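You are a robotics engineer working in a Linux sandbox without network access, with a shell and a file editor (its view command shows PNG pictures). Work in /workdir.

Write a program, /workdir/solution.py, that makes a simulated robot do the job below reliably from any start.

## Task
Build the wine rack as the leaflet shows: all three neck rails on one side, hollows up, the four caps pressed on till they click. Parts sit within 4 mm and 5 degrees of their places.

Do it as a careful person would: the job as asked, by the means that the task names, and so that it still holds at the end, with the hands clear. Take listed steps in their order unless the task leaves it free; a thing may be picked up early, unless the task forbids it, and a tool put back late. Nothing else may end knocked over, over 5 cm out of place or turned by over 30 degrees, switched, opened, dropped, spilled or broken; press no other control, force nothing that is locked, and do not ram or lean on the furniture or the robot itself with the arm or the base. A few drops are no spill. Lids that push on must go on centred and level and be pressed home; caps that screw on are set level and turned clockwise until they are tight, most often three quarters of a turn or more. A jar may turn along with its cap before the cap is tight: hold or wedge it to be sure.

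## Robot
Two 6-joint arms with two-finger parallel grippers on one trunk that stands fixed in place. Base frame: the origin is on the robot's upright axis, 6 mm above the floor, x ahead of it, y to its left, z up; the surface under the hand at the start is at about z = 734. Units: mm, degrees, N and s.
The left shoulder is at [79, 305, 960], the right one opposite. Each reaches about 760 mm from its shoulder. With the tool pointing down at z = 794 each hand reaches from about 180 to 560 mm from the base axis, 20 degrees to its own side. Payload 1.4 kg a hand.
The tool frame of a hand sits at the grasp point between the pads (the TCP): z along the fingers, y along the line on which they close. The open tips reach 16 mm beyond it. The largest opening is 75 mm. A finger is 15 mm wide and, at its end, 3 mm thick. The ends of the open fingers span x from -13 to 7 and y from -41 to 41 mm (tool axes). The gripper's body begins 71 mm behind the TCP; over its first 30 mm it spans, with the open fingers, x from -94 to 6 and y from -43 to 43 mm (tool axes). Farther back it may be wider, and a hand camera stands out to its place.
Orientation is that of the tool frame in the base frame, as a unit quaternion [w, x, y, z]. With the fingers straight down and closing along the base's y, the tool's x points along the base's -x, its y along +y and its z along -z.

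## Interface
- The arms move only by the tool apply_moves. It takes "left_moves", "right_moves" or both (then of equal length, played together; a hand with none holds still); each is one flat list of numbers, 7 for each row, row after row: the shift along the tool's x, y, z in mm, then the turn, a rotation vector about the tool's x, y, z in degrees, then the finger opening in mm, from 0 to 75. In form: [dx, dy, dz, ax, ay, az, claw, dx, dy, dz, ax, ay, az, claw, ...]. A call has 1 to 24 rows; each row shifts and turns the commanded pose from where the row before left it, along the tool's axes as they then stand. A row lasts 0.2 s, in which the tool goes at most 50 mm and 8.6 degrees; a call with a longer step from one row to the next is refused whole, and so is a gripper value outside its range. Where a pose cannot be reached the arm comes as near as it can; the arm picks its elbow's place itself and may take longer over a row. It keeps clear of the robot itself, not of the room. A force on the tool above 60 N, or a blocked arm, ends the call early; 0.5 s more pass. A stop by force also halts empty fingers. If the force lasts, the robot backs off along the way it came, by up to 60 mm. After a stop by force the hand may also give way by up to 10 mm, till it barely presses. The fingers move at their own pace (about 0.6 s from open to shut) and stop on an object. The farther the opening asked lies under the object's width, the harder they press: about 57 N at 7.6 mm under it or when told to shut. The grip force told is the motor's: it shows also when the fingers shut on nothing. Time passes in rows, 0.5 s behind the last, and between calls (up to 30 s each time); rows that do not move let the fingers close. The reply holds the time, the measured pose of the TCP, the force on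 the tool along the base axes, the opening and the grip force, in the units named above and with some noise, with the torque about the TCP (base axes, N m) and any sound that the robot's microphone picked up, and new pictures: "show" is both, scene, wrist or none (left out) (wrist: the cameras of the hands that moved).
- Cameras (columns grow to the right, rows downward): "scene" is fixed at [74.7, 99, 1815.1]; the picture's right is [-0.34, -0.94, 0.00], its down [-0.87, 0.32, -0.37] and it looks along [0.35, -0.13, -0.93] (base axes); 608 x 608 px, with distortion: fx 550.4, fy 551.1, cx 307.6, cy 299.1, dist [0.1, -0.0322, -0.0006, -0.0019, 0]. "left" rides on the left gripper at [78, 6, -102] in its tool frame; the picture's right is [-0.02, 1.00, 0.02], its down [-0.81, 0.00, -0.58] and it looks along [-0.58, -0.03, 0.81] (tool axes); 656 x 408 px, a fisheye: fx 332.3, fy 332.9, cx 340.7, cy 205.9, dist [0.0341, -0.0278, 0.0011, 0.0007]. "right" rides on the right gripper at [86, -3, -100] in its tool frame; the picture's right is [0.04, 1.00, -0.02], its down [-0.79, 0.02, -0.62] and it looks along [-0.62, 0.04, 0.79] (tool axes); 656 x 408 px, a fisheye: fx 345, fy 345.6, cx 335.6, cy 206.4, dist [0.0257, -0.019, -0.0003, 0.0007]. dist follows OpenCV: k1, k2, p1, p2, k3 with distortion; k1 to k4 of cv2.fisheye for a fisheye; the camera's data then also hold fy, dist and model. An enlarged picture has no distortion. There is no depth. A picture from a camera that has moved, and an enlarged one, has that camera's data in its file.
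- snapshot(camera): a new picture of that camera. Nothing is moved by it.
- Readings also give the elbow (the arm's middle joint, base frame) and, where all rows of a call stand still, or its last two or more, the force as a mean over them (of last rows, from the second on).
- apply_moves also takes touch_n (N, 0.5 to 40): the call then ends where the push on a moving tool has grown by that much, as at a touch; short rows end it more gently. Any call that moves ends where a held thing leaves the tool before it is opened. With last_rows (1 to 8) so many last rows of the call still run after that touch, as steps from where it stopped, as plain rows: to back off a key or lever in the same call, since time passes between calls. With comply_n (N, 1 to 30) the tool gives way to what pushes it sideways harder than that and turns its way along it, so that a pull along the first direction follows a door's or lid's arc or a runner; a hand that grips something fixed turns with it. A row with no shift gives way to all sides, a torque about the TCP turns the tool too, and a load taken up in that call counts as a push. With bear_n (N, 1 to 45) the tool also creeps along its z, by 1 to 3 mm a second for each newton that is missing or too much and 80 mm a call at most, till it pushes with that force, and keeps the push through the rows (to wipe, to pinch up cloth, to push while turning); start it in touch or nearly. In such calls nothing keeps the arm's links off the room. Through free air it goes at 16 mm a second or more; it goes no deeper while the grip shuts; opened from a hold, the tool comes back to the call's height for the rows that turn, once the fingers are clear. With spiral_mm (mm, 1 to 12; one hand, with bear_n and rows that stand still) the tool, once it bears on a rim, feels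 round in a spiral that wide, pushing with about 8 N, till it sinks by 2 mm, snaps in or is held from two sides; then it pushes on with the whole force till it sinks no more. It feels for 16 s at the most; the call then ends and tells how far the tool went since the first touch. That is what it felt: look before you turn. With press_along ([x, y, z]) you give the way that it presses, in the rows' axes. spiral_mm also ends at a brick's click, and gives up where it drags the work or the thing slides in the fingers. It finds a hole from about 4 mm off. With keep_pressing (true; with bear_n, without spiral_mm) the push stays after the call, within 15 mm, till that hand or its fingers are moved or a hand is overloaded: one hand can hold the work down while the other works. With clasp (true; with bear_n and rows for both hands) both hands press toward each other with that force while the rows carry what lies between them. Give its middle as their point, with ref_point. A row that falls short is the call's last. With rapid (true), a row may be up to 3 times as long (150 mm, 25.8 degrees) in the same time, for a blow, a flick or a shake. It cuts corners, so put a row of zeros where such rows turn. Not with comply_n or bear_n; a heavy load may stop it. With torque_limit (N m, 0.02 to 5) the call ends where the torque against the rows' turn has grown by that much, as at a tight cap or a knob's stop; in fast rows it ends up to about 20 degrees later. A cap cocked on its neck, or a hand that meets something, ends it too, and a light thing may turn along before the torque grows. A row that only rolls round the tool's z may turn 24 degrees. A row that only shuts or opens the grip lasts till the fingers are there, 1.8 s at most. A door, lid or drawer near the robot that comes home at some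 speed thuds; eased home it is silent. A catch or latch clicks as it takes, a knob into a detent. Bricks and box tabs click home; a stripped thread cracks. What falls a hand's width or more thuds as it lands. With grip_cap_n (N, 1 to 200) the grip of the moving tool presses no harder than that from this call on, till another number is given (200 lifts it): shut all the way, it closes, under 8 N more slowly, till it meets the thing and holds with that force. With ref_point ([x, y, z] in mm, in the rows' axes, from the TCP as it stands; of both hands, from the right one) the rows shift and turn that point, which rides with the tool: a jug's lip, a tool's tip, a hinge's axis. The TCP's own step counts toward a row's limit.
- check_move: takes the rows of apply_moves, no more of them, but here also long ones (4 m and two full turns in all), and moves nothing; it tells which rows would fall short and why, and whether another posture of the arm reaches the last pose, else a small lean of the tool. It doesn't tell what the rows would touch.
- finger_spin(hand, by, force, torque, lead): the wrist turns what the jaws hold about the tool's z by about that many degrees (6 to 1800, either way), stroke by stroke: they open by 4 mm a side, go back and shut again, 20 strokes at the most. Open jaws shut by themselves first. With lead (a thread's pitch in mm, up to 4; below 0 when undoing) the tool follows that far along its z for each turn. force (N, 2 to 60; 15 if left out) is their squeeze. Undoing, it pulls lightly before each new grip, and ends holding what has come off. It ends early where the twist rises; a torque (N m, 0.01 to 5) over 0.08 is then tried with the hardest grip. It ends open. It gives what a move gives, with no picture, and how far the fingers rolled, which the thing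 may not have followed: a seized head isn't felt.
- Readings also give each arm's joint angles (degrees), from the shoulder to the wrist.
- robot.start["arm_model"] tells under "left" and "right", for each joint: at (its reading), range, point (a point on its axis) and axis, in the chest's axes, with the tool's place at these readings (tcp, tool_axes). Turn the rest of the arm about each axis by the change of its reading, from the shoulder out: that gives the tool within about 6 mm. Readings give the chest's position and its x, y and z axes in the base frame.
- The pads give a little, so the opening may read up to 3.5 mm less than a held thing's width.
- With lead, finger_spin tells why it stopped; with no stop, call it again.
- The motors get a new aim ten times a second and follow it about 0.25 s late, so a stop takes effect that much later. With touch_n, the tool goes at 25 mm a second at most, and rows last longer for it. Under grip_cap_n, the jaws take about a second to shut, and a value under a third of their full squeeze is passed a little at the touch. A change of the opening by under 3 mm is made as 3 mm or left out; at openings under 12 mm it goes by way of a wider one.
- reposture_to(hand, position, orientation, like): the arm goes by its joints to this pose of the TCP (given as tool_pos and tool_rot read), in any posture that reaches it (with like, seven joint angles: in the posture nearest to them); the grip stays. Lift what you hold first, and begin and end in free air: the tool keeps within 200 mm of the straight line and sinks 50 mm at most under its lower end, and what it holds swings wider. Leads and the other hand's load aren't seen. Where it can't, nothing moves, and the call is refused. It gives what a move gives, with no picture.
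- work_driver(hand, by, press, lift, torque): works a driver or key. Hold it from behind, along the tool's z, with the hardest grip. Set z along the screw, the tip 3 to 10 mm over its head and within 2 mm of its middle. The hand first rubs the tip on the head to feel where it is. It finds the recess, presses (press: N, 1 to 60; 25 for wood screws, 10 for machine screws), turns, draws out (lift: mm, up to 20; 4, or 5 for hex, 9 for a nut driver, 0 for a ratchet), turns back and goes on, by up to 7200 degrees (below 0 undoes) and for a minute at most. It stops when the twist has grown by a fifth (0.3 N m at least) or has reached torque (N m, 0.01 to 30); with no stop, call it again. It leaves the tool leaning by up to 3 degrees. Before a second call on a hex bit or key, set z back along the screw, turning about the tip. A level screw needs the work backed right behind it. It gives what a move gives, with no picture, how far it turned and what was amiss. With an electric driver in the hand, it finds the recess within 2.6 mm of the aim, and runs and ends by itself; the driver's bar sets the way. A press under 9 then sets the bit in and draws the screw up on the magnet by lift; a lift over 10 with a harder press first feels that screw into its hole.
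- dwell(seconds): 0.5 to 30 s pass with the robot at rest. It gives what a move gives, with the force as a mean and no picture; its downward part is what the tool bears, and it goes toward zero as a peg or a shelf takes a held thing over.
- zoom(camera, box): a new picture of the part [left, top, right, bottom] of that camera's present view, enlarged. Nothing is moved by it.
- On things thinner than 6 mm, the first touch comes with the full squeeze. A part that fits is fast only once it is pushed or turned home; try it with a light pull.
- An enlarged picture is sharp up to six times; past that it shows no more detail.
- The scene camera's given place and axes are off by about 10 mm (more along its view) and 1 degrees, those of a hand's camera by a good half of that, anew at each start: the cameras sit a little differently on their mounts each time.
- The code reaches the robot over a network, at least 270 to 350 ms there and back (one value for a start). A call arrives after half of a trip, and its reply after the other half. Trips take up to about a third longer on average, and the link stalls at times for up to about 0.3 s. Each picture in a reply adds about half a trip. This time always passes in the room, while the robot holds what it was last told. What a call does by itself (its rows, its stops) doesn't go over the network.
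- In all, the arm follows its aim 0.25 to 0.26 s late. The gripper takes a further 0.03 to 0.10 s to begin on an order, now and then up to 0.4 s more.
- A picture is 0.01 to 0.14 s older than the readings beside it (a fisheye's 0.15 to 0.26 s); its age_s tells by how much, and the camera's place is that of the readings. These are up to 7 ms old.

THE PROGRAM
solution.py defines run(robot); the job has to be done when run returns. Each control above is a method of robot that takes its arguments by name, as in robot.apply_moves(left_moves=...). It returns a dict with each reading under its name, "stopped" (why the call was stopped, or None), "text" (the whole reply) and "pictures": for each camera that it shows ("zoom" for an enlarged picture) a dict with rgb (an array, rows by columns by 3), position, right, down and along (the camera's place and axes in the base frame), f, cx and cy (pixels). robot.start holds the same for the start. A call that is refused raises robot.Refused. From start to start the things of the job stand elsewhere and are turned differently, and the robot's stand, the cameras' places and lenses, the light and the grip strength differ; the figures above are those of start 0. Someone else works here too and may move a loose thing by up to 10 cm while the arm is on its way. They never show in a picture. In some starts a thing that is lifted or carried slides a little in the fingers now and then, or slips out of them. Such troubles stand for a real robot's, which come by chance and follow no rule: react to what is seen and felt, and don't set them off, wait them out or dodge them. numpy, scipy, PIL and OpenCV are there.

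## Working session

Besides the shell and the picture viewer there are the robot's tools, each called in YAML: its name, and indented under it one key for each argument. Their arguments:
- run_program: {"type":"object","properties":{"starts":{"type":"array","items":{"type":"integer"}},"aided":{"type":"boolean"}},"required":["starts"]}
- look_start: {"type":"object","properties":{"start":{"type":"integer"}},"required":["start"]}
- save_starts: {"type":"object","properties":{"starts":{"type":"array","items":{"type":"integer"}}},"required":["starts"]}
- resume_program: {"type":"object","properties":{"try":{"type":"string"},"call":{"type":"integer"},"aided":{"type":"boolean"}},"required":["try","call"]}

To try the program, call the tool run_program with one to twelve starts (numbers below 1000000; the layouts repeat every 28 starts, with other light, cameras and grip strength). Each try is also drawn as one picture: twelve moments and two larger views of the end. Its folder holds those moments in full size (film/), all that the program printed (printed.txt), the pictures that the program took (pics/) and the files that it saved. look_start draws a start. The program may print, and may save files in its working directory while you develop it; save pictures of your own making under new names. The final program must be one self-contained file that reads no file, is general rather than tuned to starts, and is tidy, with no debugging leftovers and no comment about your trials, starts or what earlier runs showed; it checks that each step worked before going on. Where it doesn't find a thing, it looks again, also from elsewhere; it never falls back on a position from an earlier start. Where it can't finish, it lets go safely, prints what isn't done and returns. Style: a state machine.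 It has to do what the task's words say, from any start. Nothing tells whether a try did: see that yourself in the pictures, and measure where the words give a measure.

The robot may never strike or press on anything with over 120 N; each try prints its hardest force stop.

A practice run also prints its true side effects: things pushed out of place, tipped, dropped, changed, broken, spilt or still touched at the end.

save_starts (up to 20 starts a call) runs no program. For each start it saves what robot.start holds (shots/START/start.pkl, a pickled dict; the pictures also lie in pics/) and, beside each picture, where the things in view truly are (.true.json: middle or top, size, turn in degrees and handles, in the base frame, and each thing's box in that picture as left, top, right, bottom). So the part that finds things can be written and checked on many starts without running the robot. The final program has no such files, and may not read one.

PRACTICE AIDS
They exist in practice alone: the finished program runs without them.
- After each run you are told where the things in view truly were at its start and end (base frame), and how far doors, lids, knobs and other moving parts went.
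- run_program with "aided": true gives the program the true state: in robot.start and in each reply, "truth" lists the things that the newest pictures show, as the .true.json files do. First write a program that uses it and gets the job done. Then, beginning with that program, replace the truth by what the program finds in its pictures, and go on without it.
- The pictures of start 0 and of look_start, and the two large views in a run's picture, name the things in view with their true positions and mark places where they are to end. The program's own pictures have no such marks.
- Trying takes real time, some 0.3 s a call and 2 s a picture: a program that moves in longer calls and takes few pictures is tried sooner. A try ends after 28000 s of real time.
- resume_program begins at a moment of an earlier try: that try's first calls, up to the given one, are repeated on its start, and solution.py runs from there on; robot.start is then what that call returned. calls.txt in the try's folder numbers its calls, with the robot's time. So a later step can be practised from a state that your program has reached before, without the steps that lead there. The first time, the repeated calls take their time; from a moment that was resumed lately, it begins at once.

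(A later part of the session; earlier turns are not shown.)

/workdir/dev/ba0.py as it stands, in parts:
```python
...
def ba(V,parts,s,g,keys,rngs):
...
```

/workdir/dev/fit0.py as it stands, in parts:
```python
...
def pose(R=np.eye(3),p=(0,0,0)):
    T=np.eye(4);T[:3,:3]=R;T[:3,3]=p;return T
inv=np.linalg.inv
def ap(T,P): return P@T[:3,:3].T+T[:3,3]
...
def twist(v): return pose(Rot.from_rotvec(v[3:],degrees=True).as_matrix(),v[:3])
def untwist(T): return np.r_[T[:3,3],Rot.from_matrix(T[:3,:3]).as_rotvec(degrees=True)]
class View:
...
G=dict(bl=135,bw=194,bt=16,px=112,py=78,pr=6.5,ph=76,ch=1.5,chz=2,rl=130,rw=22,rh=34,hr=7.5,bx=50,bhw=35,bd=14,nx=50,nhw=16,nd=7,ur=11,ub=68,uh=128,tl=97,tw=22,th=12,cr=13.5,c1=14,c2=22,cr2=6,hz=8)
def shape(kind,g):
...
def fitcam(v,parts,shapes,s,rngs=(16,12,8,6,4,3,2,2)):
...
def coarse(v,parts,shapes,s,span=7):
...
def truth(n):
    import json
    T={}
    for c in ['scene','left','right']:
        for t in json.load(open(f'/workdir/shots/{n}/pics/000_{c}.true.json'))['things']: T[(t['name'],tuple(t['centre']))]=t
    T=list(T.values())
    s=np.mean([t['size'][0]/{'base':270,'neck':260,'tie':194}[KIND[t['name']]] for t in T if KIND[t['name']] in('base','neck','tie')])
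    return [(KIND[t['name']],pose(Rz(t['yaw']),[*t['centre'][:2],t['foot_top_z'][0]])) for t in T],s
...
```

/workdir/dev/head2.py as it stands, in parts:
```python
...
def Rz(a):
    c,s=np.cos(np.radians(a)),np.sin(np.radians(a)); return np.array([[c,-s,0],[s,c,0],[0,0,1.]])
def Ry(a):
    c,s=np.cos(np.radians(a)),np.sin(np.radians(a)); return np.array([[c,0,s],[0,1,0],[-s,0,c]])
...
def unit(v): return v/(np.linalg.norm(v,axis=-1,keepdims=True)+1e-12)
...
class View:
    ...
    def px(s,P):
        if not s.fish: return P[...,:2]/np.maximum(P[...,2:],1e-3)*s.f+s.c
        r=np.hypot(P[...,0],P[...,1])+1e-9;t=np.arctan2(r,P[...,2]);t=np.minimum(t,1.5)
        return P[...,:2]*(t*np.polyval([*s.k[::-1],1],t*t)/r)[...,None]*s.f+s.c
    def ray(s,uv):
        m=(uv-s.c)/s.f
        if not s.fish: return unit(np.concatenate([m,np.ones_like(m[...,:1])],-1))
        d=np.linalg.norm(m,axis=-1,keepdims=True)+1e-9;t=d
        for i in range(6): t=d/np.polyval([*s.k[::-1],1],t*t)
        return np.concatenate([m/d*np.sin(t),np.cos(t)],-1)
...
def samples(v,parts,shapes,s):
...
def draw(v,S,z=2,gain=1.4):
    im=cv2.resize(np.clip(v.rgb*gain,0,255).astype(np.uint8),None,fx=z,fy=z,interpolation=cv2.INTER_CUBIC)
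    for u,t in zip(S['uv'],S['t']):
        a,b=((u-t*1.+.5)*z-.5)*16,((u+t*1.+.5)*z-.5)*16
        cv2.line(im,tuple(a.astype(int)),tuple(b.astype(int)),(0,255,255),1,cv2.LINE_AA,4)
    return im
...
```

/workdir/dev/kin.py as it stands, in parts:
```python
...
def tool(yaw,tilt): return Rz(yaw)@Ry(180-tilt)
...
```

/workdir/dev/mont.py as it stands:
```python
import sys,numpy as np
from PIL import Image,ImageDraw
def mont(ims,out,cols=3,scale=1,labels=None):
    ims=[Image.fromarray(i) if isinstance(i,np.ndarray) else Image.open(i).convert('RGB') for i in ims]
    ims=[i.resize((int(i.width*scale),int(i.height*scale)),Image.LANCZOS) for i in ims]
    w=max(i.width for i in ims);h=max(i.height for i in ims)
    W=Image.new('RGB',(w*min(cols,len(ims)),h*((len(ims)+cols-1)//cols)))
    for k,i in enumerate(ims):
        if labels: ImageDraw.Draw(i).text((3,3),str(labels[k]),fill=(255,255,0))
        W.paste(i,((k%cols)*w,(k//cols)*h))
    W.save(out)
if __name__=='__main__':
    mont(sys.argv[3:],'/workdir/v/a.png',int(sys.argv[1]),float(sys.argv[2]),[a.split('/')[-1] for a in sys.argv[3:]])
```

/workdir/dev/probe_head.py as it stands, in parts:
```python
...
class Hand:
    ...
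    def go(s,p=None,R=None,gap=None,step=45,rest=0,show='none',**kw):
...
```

View /workdir/v/a.png

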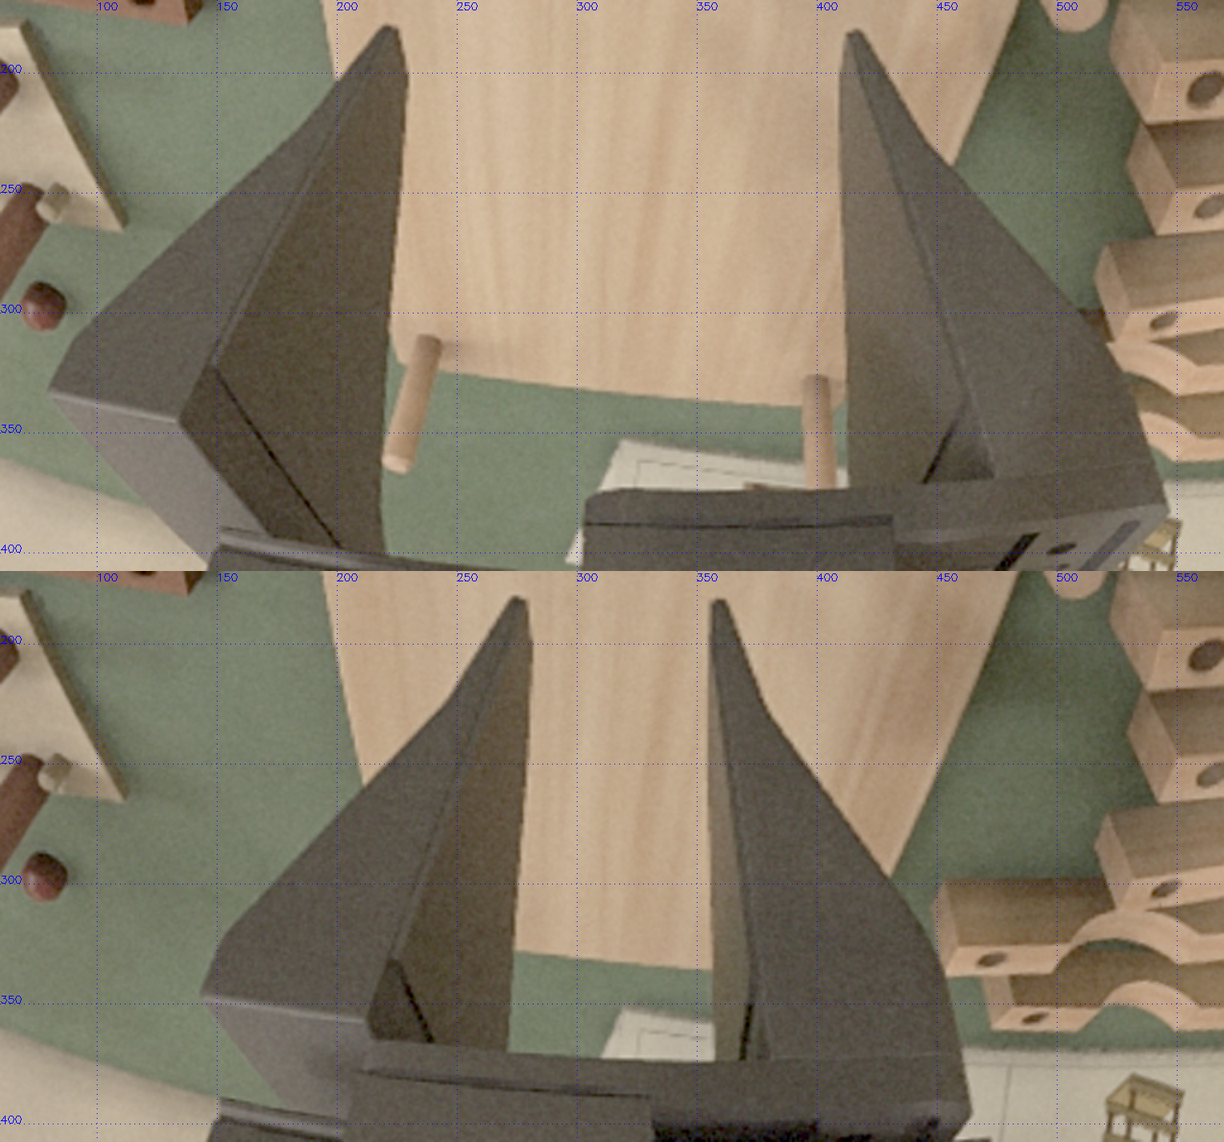

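```bash
cd /workdir/dev; cat > t4.py <<'E'
from ba0 import *
import pickle,sys
G.update({'bl': 134.6, 'bw': 193, 'bt': 17, 'px': 112, 'py': 80, 'pr': 6, 'ph': 76, 'ch': 1.8, 'chz': 2, 'rw': 22, 'rh': 33.5, 'hr': 6.3, 'bhw': 32, 'bd': 16, 'nhw': 15.5, 'nd': 10, 'ur': 11, 'ub': 70, 'cr': 12.5, 'c1': 14.7, 'c2': 21.4, 'cr2': 6})
shapes={k:shape(k,G) for k in ['base','neck','bottle','upright','tie','cap']}
for n in map(int,sys.argv[1:]):
    st,D=pickle.load(open(f'../runs/007_start{n}/data.pkl','rb'));D=[d for d in D if d[2]=='cal']
    parts,s=truth(n)
    V=[View(d[1]['pictures'][d[0]]) for d in D]
    for side in('left','right'):
        vs=[v for v,d in zip(V,D) if d[0]==side]
        m=np.percentile([v.rgb.max(2) for v in vs],70,axis=0)<65;m[:140]=0
        m=cv2.morphologyEx(m.astype(np.uint8),cv2.MORPH_OPEN,np.ones((5,5)));m=np.maximum.accumulate(m,0)
        for v in vs: v.block=cv2.dilate(m,np.ones((9,9)))>0
    for v in V: coarse(v,parts,shapes,s,9);fitcam(v,parts,shapes,s)
    parts,g=ba(V,parts,s,G,[k for k in G if k not in('rl','hz','cr','c1','c2','cr2')],[4,3,3,2,2,2,2,2,2,2])
    sh={k:shape(k,g) for k in shapes};out=[]
    for v,d in zip(V,D):
        S=fitcam(v,parts,sh,s,(2,));r=d[1];h=d[0]
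        out.append(dict(side=h,ok=np.mean((S['w']>0)&(abs(S['off'])<1)),n=len(S['w']),T=v.T,T0=v.T0,q=np.delete(r[h+'_joint angles'],2),tool=pose(Rot.from_quat(r[h+'_tool_rot'],scalar_first=True).as_matrix(),r[h+'_tool_pos'])))
    print(n,np.sort([o['ok'] for o in out])[[0,1,2,3,20]])
    pickle.dump(out,open(f'cal{n}.pkl','wb'));pickle.dump((parts,s),open(f'parts{n}.pkl','wb'))
E
export OMP_NUM_THREADS=1 OPENBLAS_NUM_THREADS=1; python3 t4.py 1 12 & python3 t4.py 17 8; wait
cat > t5.py <<'E'
from fit0 import *
import pickle
from scipy.optimize import least_squares
def chain(side,q):
    sg=1 if side=='left' else -1;A=Rz(-sg*q[0]);o=np.array([60,300*sg,960.]);pts=[o,o+A@[20,0,0]]
    pts.append(pts[-1]+A@Ry(q[1])@[0,0,264]);pts.append(pts[-1]+A@Ry(q[1]+q[2]-13.76)@[0,0,252.24])
    W=A@Ry(q[1]+q[2]+q[3]);pts.append(pts[-1]+W@[0,0,74]);pts.append(pts[-1]);b=np.radians(sg*(q[4]-90))
    return np.array(pts),np.array([[0,0,1],A[:,1],A[:,1],A[:,1],W[:,0],W@[0,np.sin(b),np.cos(b)]])
def model(o,x):
    P,A=chain(o['side'],o['q']);com=P[4]+60*A[5]
    M=[(P[1]+P[2])/2,(P[2]+P[3])/2,P[4],com];m=[1.4,1,.5,1.];first=[0,0,1,2,3,3]
    tau=np.array([sum(m[i]*-np.cross(A[j],M[i]-P[j])[2] for i in range(first[j],4)) for j in range(6)])*.00981
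    dq=x[:6]+x[6:12]*tau+x[24:30]*np.tanh(tau/.05);T=np.eye(4)
    for j in range(6):
        R=Rot.from_rotvec(A[j]*dq[j],degrees=True).as_matrix();T=T@pose(R,P[j]-R@P[j])
    T=pose(p=P[0])@twist(x[18:24])@pose(p=-P[0])@T
    return T@o['T0']@twist(x[12:18]),tau,P,A
for n in (1,12,17,8):
  for side in('left','right'):
    O=[o for o in pickle.load(open(f'cal{n}.pkl','rb')) if o['side']==side and o['ok']>.7]
    def err(x):
        out=[]
        for o in O:
            E=o['T']@inv(model(o,x)[0]);p=o['tool'][:3,3];A=Rz((-1 if side=='left' else 1)*o['q'][0]);out.append(np.r_[(ap(E,p)-p)@A,untwist(E)[3:]@A])
        return np.array(out)
    print(n,side,len(O),'raw',err(np.zeros(30)).mean(0),err(np.zeros(30)).std(0))
    for name,sg in [('off',np.r_[[3]*6,[1e-4]*6,5,5,8,1,1,1,[1e-4]*12]),('comp',np.r_[[3]*6,[1]*6,5,5,8,1,1,1,[1]*3,[1e-4]*9]),('play',np.r_[[3]*6,[1]*6,5,5,8,1,1,1,[1]*3,[1e-4]*3,[.3]*6]),('base',np.r_[[3]*6,[1]*6,5,5,8,1,1,1,5,5,5,1,1,1e-4,[.3]*6])]:
        r=least_squares(lambda u:np.r_[(err(u*sg)/[.5,1,.5,.15,.15,.15]).ravel(),u],np.zeros(30),max_nfev=5);x=r.x*sg
        print('  ',name,err(x).std(0),(x[:6],x[7:11],x[12:18],x[25:29]) if name=='play' else '')
E
python3 t5.py | sed 's/array//g'
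```

```text
0.18998865871374288 {'bl': 134.78, 'bw': 193.47, 'bt': 16.0, 'px': 111.96, 'py': 79.97, 'pr': 5.88, 'ph': 74.45, 'ch': 1.4, 'chz': 1.72, 'rw': 22.34, 'rh': 32.73, 'hr': 5.96, 'bx': 49.99, 'bhw': 31.96, 'bd': 15.73, 'nx': 50.05, 'nhw': 15.53, 'nd': 9.83, 'ur': 10.71, 'ub': 68.95, 'uh': 127.28, 'tl': 97.04, 'tw': 22.26, 'th': 10.62}
1 [0.57 0.83 0.84 0.84 0.9 ]
0.20946811906515841 {'bl': 134.59, 'bw': 192.94, 'bt': 16.45, 'px': 112.06, 'py': 79.92, 'pr': 5.85, 'ph': 74.02, 'ch': 0.48, 'chz': 0.74, 'rw': 22.21, 'rh': 32.72, 'hr': 6.11, 'bx': 49.98, 'bhw': 31.91, 'bd': 15.7, 'nx': 50.02, 'nhw': 15.63, 'nd': 9.78, 'ur': 10.63, 'ub': 69.09, 'uh': 126.58, 'tl': 96.91, 'tw': 22.04, 'th': 10.72}
12 [0.83 0.84 0.84 0.85 0.91]
0.17576446729486803 {'bl': 134.67, 'bw': 193.09, 'bt': 16.01, 'px': 112.08, 'py': 80.0, 'pr': 5.86, 'ph': 74.86, 'ch': 1.57, 'chz': 1.83, 'rw': 22.13, 'rh': 32.55, 'hr': 6.08, 'bx': 49.97, 'bhw': 31.64, 'bd': 15.55, 'nx': 50.01, 'nhw': 15.5, 'nd': 9.47, 'ur': 10.69, 'ub': 69.39, 'uh': 127.48, 'tl': 96.79, 'tw': 22.07, 'th': 10.76}
17 [0.78 0.8  0.8  0.83 0.89]
0.17513739061735614 {'bl': 134.45, 'bw': 193.16, 'bt': 16.07, 'px': 111.98, 'py': 79.88, 'pr': 5.89, 'ph': 74.76, 'ch': 1.66, 'chz': 1.79, 'rw': 22.2, 'rh': 32.65, 'hr': 5.99, 'bx': 49.98, 'bhw': 31.88, 'bd': 15.74, 'nx': 50.01, 'nhw': 15.6, 'nd': 9.76, 'ur': 10.73, 'ub': 68.72, 'uh': 127.34, 'tl': 96.8, 'tw': 22.08, 'th': 10.37}
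8 [0.85 0.85 0.87 0.87 0.9 ]
1 left 22 raw [-6.35 -0.1  -2.31 -0.08 -1.47 -1.68] [2.18 6.59 0.89 0.38 0.6  0.2 ]
   off [0.74 1.23 1.61 0.14 0.1  0.18] 
   comp [0.32 0.64 0.7  0.1  0.07 0.16] 
   play [0.3  0.65 0.7  0.11 0.07 0.16] (([ 0.19, -0.72,  1.58, -1.59,  0.94,  1.49]), ([ 0.06, -0.22,  0.47,  0.7 ]), ([-2.76, -5.35, -5.96,  0.14, -0.03,  0.48]), ([-0.01,  0.02,  0.09,  0.06]))
   base [0.2  0.58 0.27 0.03 0.02 0.13] 
1 right 21 raw [  3.16   6.71 -10.83   0.19   2.81   0.39] [4.25 7.9  1.54 0.34 0.23 0.25]
   off [1.11 1.95 1.84 0.32 0.24 0.19] 
   comp [0.48 0.93 0.95 0.29 0.13 0.2 ] 
   play [0.49 0.94 0.94 0.28 0.12 0.2 ] (([-0.17,  0.86, -1.34,  2.22, -0.03, -0.18]), ([-0.04,  0.19,  0.4 ,  0.96]), ([ 5.09,  1.28, 14.04,  0.07,  0.52,  0.01]), ([ 0.01, -0.01,  0.06, -0.15]))
   base [0.29 0.74 0.37 0.12 0.1  0.14] 
12 left 22 raw [-4.43  2.49 -8.59  1.66  1.61 -1.28] [1.5  1.84 1.82 0.23 0.25 0.22]
   off [0.72 1.1  1.18 0.12 0.09 0.11] 
   comp [0.23 0.6  0.64 0.11 0.07 0.1 ] 
   play [0.22 0.61 0.64 0.11 0.07 0.1 ] (([-0.33,  0.28,  0.09,  1.43, -1.53,  1.01]), ([-0.01, -0.06,  0.45,  0.33]), ([-2.02, -7.33,  1.11,  0.11, -0.22,  0.05]), ([0.  , 0.  , 0.04, 0.02]))
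   base [0.21 0.5  0.21 0.04 0.05 0.1 ] 
12 right 22 raw [-4.23 -3.03 -2.61 -2.17 -0.9   2.21] [1.81 3.33 1.91 0.37 0.44 0.29]
   off [1.2  0.89 0.38 0.18 0.16 0.11] 
   comp [0.37 0.55 0.35 0.18 0.09 0.1 ] 
   play [0.26 0.5  0.33 0.17 0.09 0.1 ] (([ 0.53, -0.5 ,  0.8 , -0.48,  1.92, -1.71]), ([ 0.03, -0.12,  0.13, -0.66]), ([ 2.21, -5.09, -5.03, -0.09,  0.32, -0.33]), ([-0.  ,  0.01,  0.15,  0.12]))
   base [0.19 0.37 0.24 0.06 0.07 0.09] 
17 left 22 raw [ 4.45  1.15 -3.76 -0.31 -1.42  0.07] [6.56 3.52 1.98 0.17 0.09 0.11]
   off [0.66 1.51 1.8  0.16 0.1  0.1 ] 
   comp [0.21 0.7  0.92 0.13 0.08 0.1 ] 
   play [0.21 0.7  0.92 0.13 0.08 0.1 ] (([ 0.13, -0.5 ,  2.  , -1.52,  0.28,  0.62]), ([ 0.03, -0.34,  0.86,  0.56]), ([ 7.61, -1.09,  6.25, -0.17,  0.37, -0.47]), ([-0.01,  0.02,  0.02,  0.06]))
   base [0.2  0.54 0.3  0.04 0.04 0.09] 
17 right 22 raw [-1.32 -5.79 -5.6   0.25  3.35 -1.52] [3.44 5.5  1.79 0.28 0.32 0.14]
   off [1.8  3.2  1.35 0.22 0.23 0.12] 
   comp [0.57 1.08 0.78 0.19 0.17 0.13] 
   play [0.56 1.08 0.78 0.19 0.16 0.13] (([-0.08, -0.03, -2.07,  3.35, -0.36,  1.09]), ([ 0.06,  0.32,  0.26, -0.37]), ([-3.48, -1.05,  3.17, -0.04, -0.64, -0.06]), ([-0.  , -0.02,  0.11,  0.06]))
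   base [0.32 0.51 0.3  0.05 0.06 0.09] 
8 left 22 raw [ 2.28 -6.84 -2.02 -1.77 -3.21  0.04] [3.3  2.58 2.71 0.38 0.21 0.3 ]
   off [0.95 2.16 2.11 0.2  0.14 0.12] 
   comp [0.49 0.88 0.71 0.1  0.07 0.11] 
   play [0.47 0.87 0.71 0.11 0.07 0.11] (([ 0.65, -0.91,  0.29, -2.42,  1.9 , -0.04]), ([ 0.06, -0.01,  0.22,  1.15]), ([-3.04, -2.87,  6.07, -0.68, -0.04,  0.42]), ([-0.01,  0.  ,  0.08,  0.  ]))
   base [0.38 0.54 0.32 0.07 0.04 0.1 ] 
8 right 22 raw [-6.    7.51 -2.01  3.32 -0.94 -0.14] [3.17 3.42 1.24 0.25 0.2  0.58]
   off [1.32 0.83 1.05 0.14 0.17 0.11] 
   comp [0.38 0.64 0.49 0.13 0.06 0.11] 
   play [0.36 0.65 0.48 0.13 0.06 0.11] (([-0.82, -0.95,  0.81, -0.71, -3.3 ,  0.62]), ([ 0.04, -0.05,  0.55,  0.96]), ([ 7.04, -2.38,  1.95, -0.43,  0.37, -0.45]), ([-0.01,  0.01,  0.06, -0.04]))
   base [0.27 0.5  0.24 0.06 0.05 0.09] 
```

```bash
cd /workdir/dev; cat > t6.py <<'E'
from ba0 import *
import pickle,sys
from mont import mont
V5,parts,g=pickle.load(open('V005b.pkl','rb'));s=1.00408
st,D=pickle.load(open('../runs/006_start16/data.pkl','rb'))
sh={k:shape(k,g) for k in ['base','neck','bottle','upright','tie','cap']}
V=[];ims=[]
for i in list(range(13,28))+list(range(40,47)):
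    v=View(list(D[i][1]['pictures'].values())[0])
    if v.fish:
        v.block=V5[0 if D[i][0]=='left' else 45].block;coarse(v,parts,sh,s);fitcam(v,parts,sh,s);m=v
    else:
        v.T=m.T@inv(m.T0)@v.T0
        uv=m.px(v.ray(np.dstack(np.meshgrid(np.arange(656.),np.arange(656.))))@(inv(m.T0)@v.T0)[:3,:3].T).astype(np.float32)
        v.block=cv2.remap(m.block.astype(np.uint8),uv[...,0],uv[...,1],0,borderMode=cv2.BORDER_REPLICATE)>0
        T=v.T.copy();fitcam(v,parts,sh,s,(6,4,3,3));print(i,v.f[0],v.c,untwist(inv(m.T0)@v.T0)[3:],untwist(inv(T)@v.T));V.append(v)
parts,g=ba(V,parts,s,g,[k for k in G if k not in('rl','hz','tl','tw','th')],[3,2,2,2,1.5,1.5,1.5,1,1,1,1])
sh={k:shape(k,g) for k in sh}
def crop(v,P,r=70):
    u=v.px(ap(inv(v.T),P)).astype(int);im=draw(v,samples(v,parts,sh,s),3,1.7);return im[max(0,u[1]-r)*3:(u[1]+r)*3,max(0,u[0]-r)*3:(u[0]+r)*3]
mont([crop(V[2],ap(parts[0][1],np.array([112,-80,70.]))),crop(V[2],ap(parts[0][1],np.array([130,-92,10.]))),crop(V[4],ap(parts[7][1],np.array([-120,0,28.]))),crop(V[13],ap(parts[3][1],np.array([0,0,55.])))],'../v/a.png',4)
# fingers
def tri(a,b,sg):
    out=[]
    for k,u in((1,a),(7,b)):
        r=D[k][1];v=View(r['pictures']['left']);C=inv(pose(Rot.from_quat(r['left_tool_rot'],scalar_first=True).as_matrix(),r['left_tool_pos']))@v.T
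        out.append((C[:3,3]-[0,sg*r['left_finger_gap']/2,0],C[:3,:3]@v.ray(np.array(u,float))))
    A=[np.eye(3)-np.outer(d,d) for o,d in out];return np.linalg.solve(sum(A),sum(a@o for a,(o,d) in zip(A,out)))
for n,a,b,sg in [('tip',(221,180),(275,180),-1),('tip',(416,182),(359,181),1),('rear knee',(229.5,201),(281.5,203),-1),('outer knee',(183,226),(243,228),-1),('outer knee',(447,232),(381,232),1),('outer2',(90,312),(152,322),-1),('outer3',(80,334),(143,346),-1),('inner3',(134,346),(211,358),-1),('pad',(149,324),(223,333),-1),('rear',(218,380),(271,370),-1),('rack',(303,376),(211,368),1),('outer3',(547,382),(464,396),1),('inner3',(474,368),(380,372),1)]: print(n,tri(a,b,sg))
def sc(L):
    A=[];b=[]
    for n,u in L:
        p=pickle.load(open(f'../shots/{n}/start.pkl','rb'))['pictures']['scene'];m=cv2.undistortPoints(np.array([[u]],float),np.array([[p['f'],0,p['cx']],[0,p['fy'],p['cy']],[0,0,1]]),p['dist'])[0,0]
        d=unit(p['right']*m[0]+p['down']*m[1]+p['along']);A.append(np.eye(3)-np.outer(d,d));b.append(A[-1]@p['position'])
    return np.linalg.solve(sum(A),sum(b))
print('shelf',sc([(10,(463,412)),(6,(224,440)),(13,(235,478))]),sc([(10,(460,452)),(6,(226,492)),(13,(237,562))]))
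E
python3 t6.py
```

```text
14 1258.2 [  60.5 -128.4] [-0. -0.  0.] [ 0.18 -1.27  0.34 -0.1  -0.13  0.04]
15 1222.6 [700.6 -59.7] [-0. -0.  0.] [ 0.61 -1.22  0.46 -0.11 -0.18  0.08]
16 1099.0 [-188.2  687.8] [-0. -0.  0.] [-0.36 -0.29 -0.09  0.01 -0.03 -0.04]
17 1113.2 [789.6 792.4] [-0. -0.  0.] [-1.33 -0.21  1.95  0.25 -0.02  0.15]
19 938.8 [-268.2  732. ] [-0. -0.  0.] [-0.96  0.03  0.52  0.14  0.16  0.03]
20 1241.2 [ 29.8 795. ] [-0. -0.  0.] [-0.05  0.17 -0.28  0.13 -0.04  0.01]
21 1196.7 [730.7 728.5] [-0. -0.  0.] [ 0.29  0.31 -0.02  0.19 -0.24 -0.1 ]
22 940.0 [959.5 629.2] [-0. -0.  0.] [-0.84  0.48 -0.34  0.15  0.06  0.16]
24 706.2 [780.8 616.4] [ 0.  0. -0.] [-1.13  0.27 -0.3   0.12  0.11  0.11]
25 909.7 [558.3 661.1] [ 0.  0. -0.] [-1.18 -0.02 -0.01  0.1   0.21  0.07]
26 913.1 [105.5 646.1] [ 0.  0. -0.] [-0.38  0.34 -0.22  0.17 -0.02 -0.03]
27 720.1 [-127.3  589.1] [ 0.  0. -0.] [-1.21  0.16  0.11  0.15  0.18  0.04]
41 1362.1 [189.7 669.2] [-0. -0. -0.] [ 0.33 -1.04  2.64 -0.04 -0.23  0.36]
42 1311.0 [234.2 855. ] [-0. -0. -0.] [ 0.13 -0.94  2.24 -0.03 -0.17  0.3 ]
43 1282.3 [685.6 661.6] [-0. -0. -0.] [-0.31 -0.38  1.25  0.07 -0.14  0.  ]
44 1259.2 [612.5 851.9] [-0. -0. -0.] [-0.02 -0.33 -0.99 -0.1  -0.03 -0.01]
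45 1421.4 [375.1 239.6] [-0. -0. -0.] [ 0.1  -1.39  0.93 -0.3  -0.16  0.07]
46 1407.8 [379.1 504.9] [-0.  0.  0.] [-0.   -0.04 -0.11  0.11 -0.14 -0.03]
0.0540854306258147 {'bl': 134.47, 'bw': 192.56, 'bt': 17.29, 'px': 111.78, 'py': 79.94, 'pr': 6.01, 'ph': 75.56, 'ch': 1.82, 'chz': 1.82, 'rw': 21.87, 'rh': 33.4, 'hr': 6.21, 'bx': 50.26, 'bhw': 32.19, 'bd': 16.15, 'nx': 50.17, 'nhw': 15.79, 'nd': 10.2, 'ur': 10.98, 'ub': 69.22, 'uh': 128.09, 'cr': 12.93, 'c1': 15.0, 'c2': 21.35, 'cr2': 5.93}
tip [ 6.38 -6.14 11.11]
tip [ 7.17 -3.15 11.13]
rear knee [-4.77 -4.53 11.41]
outer knee [  4.75 -12.67 -16.07]
outer knee [  5.7    3.75 -16.43]
outer2 [  4.4  -30.04 -56.76]
outer3 [  3.63 -30.21 -64.39]
inner3 [  4.11 -10.14 -64.64]
pad [  2.76  -9.35 -56.13]
rear [-43.51  -3.22 -46.55]
rack [  5.17 -39.06 -67.57]
outer3 [  5.36  20.38 -72.33]
inner3 [  7.46   0.83 -66.74]
shelf [ 154.91 -457.22  871.17] [ 152.89 -460.06  812.62]
```

View /workdir/v/a.png

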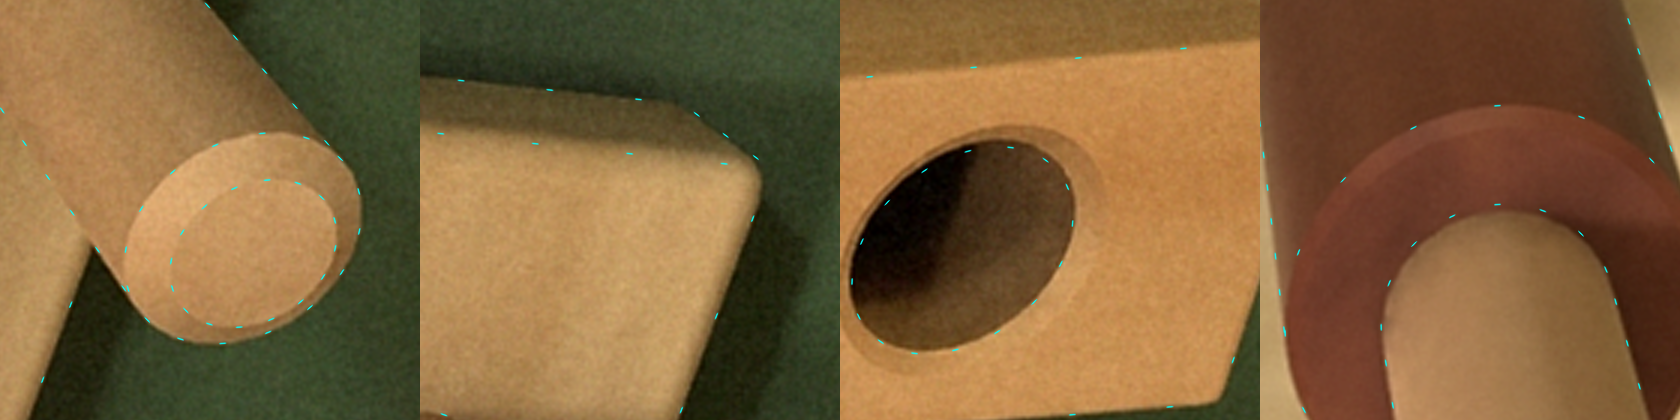

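```bash
cd /workdir
tail -n 3012 runs/007_start1/printed.txt | head -12 | cut -c1-110; cat dev/kin.py dev/probe_head.py > solution.py; cat >> solution.py <<'E'
def run(robot):
    L,Rr=Hand(robot,'left'),Hand(robot,'right');D=[]
    for h,sg in((L,1),(Rr,-1)): h.go((260,sg*330,985),tool(0,0))
    for h,sg in((L,1),(Rr,-1)):
        for x,y,z,yaw,tilt,gap in [(260,330,985,0,0,14),(340,360,980,70,0,75),(400,340,970,0,3,14),(420,150,980,-25,12,75),(280,130,985,-20,0,14),(340,150,980,-90,0,14),(340,340,980,-80,0,75)]:
            r=h.go((x,sg*y,z),tool(sg*yaw,tilt),gap,rest=2,show='wrist'); D.append((h.side,r,''))
        h.go((200,sg*340,1000),tool(0,0))
    pickle.dump((robot.start,D),open('data.pkl','wb'))
    print('\n'*3000)
E
```

```text
l 118.4 cmd [ 378.1  136.6 1052.8] err [ 1.1 -0.5  0.8] [-0.3 -0.  -0.1] F [ 1.  -1.   1.1] gap 75.0 0.1 
l 120.8 cmd [270. 420. 980.] err [-0.2  0.  -0.4] [-0.2 -0.2  0.1] F [-3.5 -2.7 -2.1] gap 75.0 0.0 
l 124.0 cmd [488.2  55.5 904.7] err [-1.  -0.6  0.5] [-0.3 -0.1 -0.2] F [-4.3  2.9 -0.6] gap 50.0 0.0 
l 126.4 cmd [498.8  56.7 796.9] err [ 0.2 -2.2  1.8] [-0.3 -0.2 -0. ] F [-0.1 -0.3  1.7] gap 50.0 0.0 
l 128.4 cmd [498.8  56.7 796.9] err [ 0.2 -1.7  1. ] [-0.1  0.3  0.1] F [-5.   2.7  0.1] gap 9.6 58.5 
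l 130.7 cmd [476.8  56.7 796.9] err [ 1.2 -0.3 -0.5] [-0.1 -0.1  0.2] F [0.7 0.5 0.3] gap 0.0 42.8 stopped in 
l 132.3 cmd [454.8  56.7 796.9] err [ 4.7 -2.4 -0.2] [-0.6 -1.   0.3] F [ 5.  -2.1  0.3] gap 0.0 41.9 
l 134.0 cmd [432.8  56.7 796.9] err [ 2.8 -1.6 -0.7] [-0.5 -0.2  0.5] F [ 3.7 -2.4 -1.1] gap 0.0 42.8 
l 135.6 cmd [410.8  56.7 796.9] err [ 1.2 -0.  -0.7] [0.1 0.2 0.6] F [ 4.2 -2.9 -1. ] gap 0.0 42.6 
l 137.5 cmd [410.8  56.7 796.9] err [ 0.2 -0.5 -0.2] [-0.1  0.4  0.4] F [ 1.  -1.1 -0.7] gap 49.6 0.1 
l 139.1 cmd [410.8  56.7 896.9] err [ 0.5 -0.4 -1.1] [-0.2  0.3  0.3] F [-2.5  2.  -2.3] gap 49.6 0.1 
```

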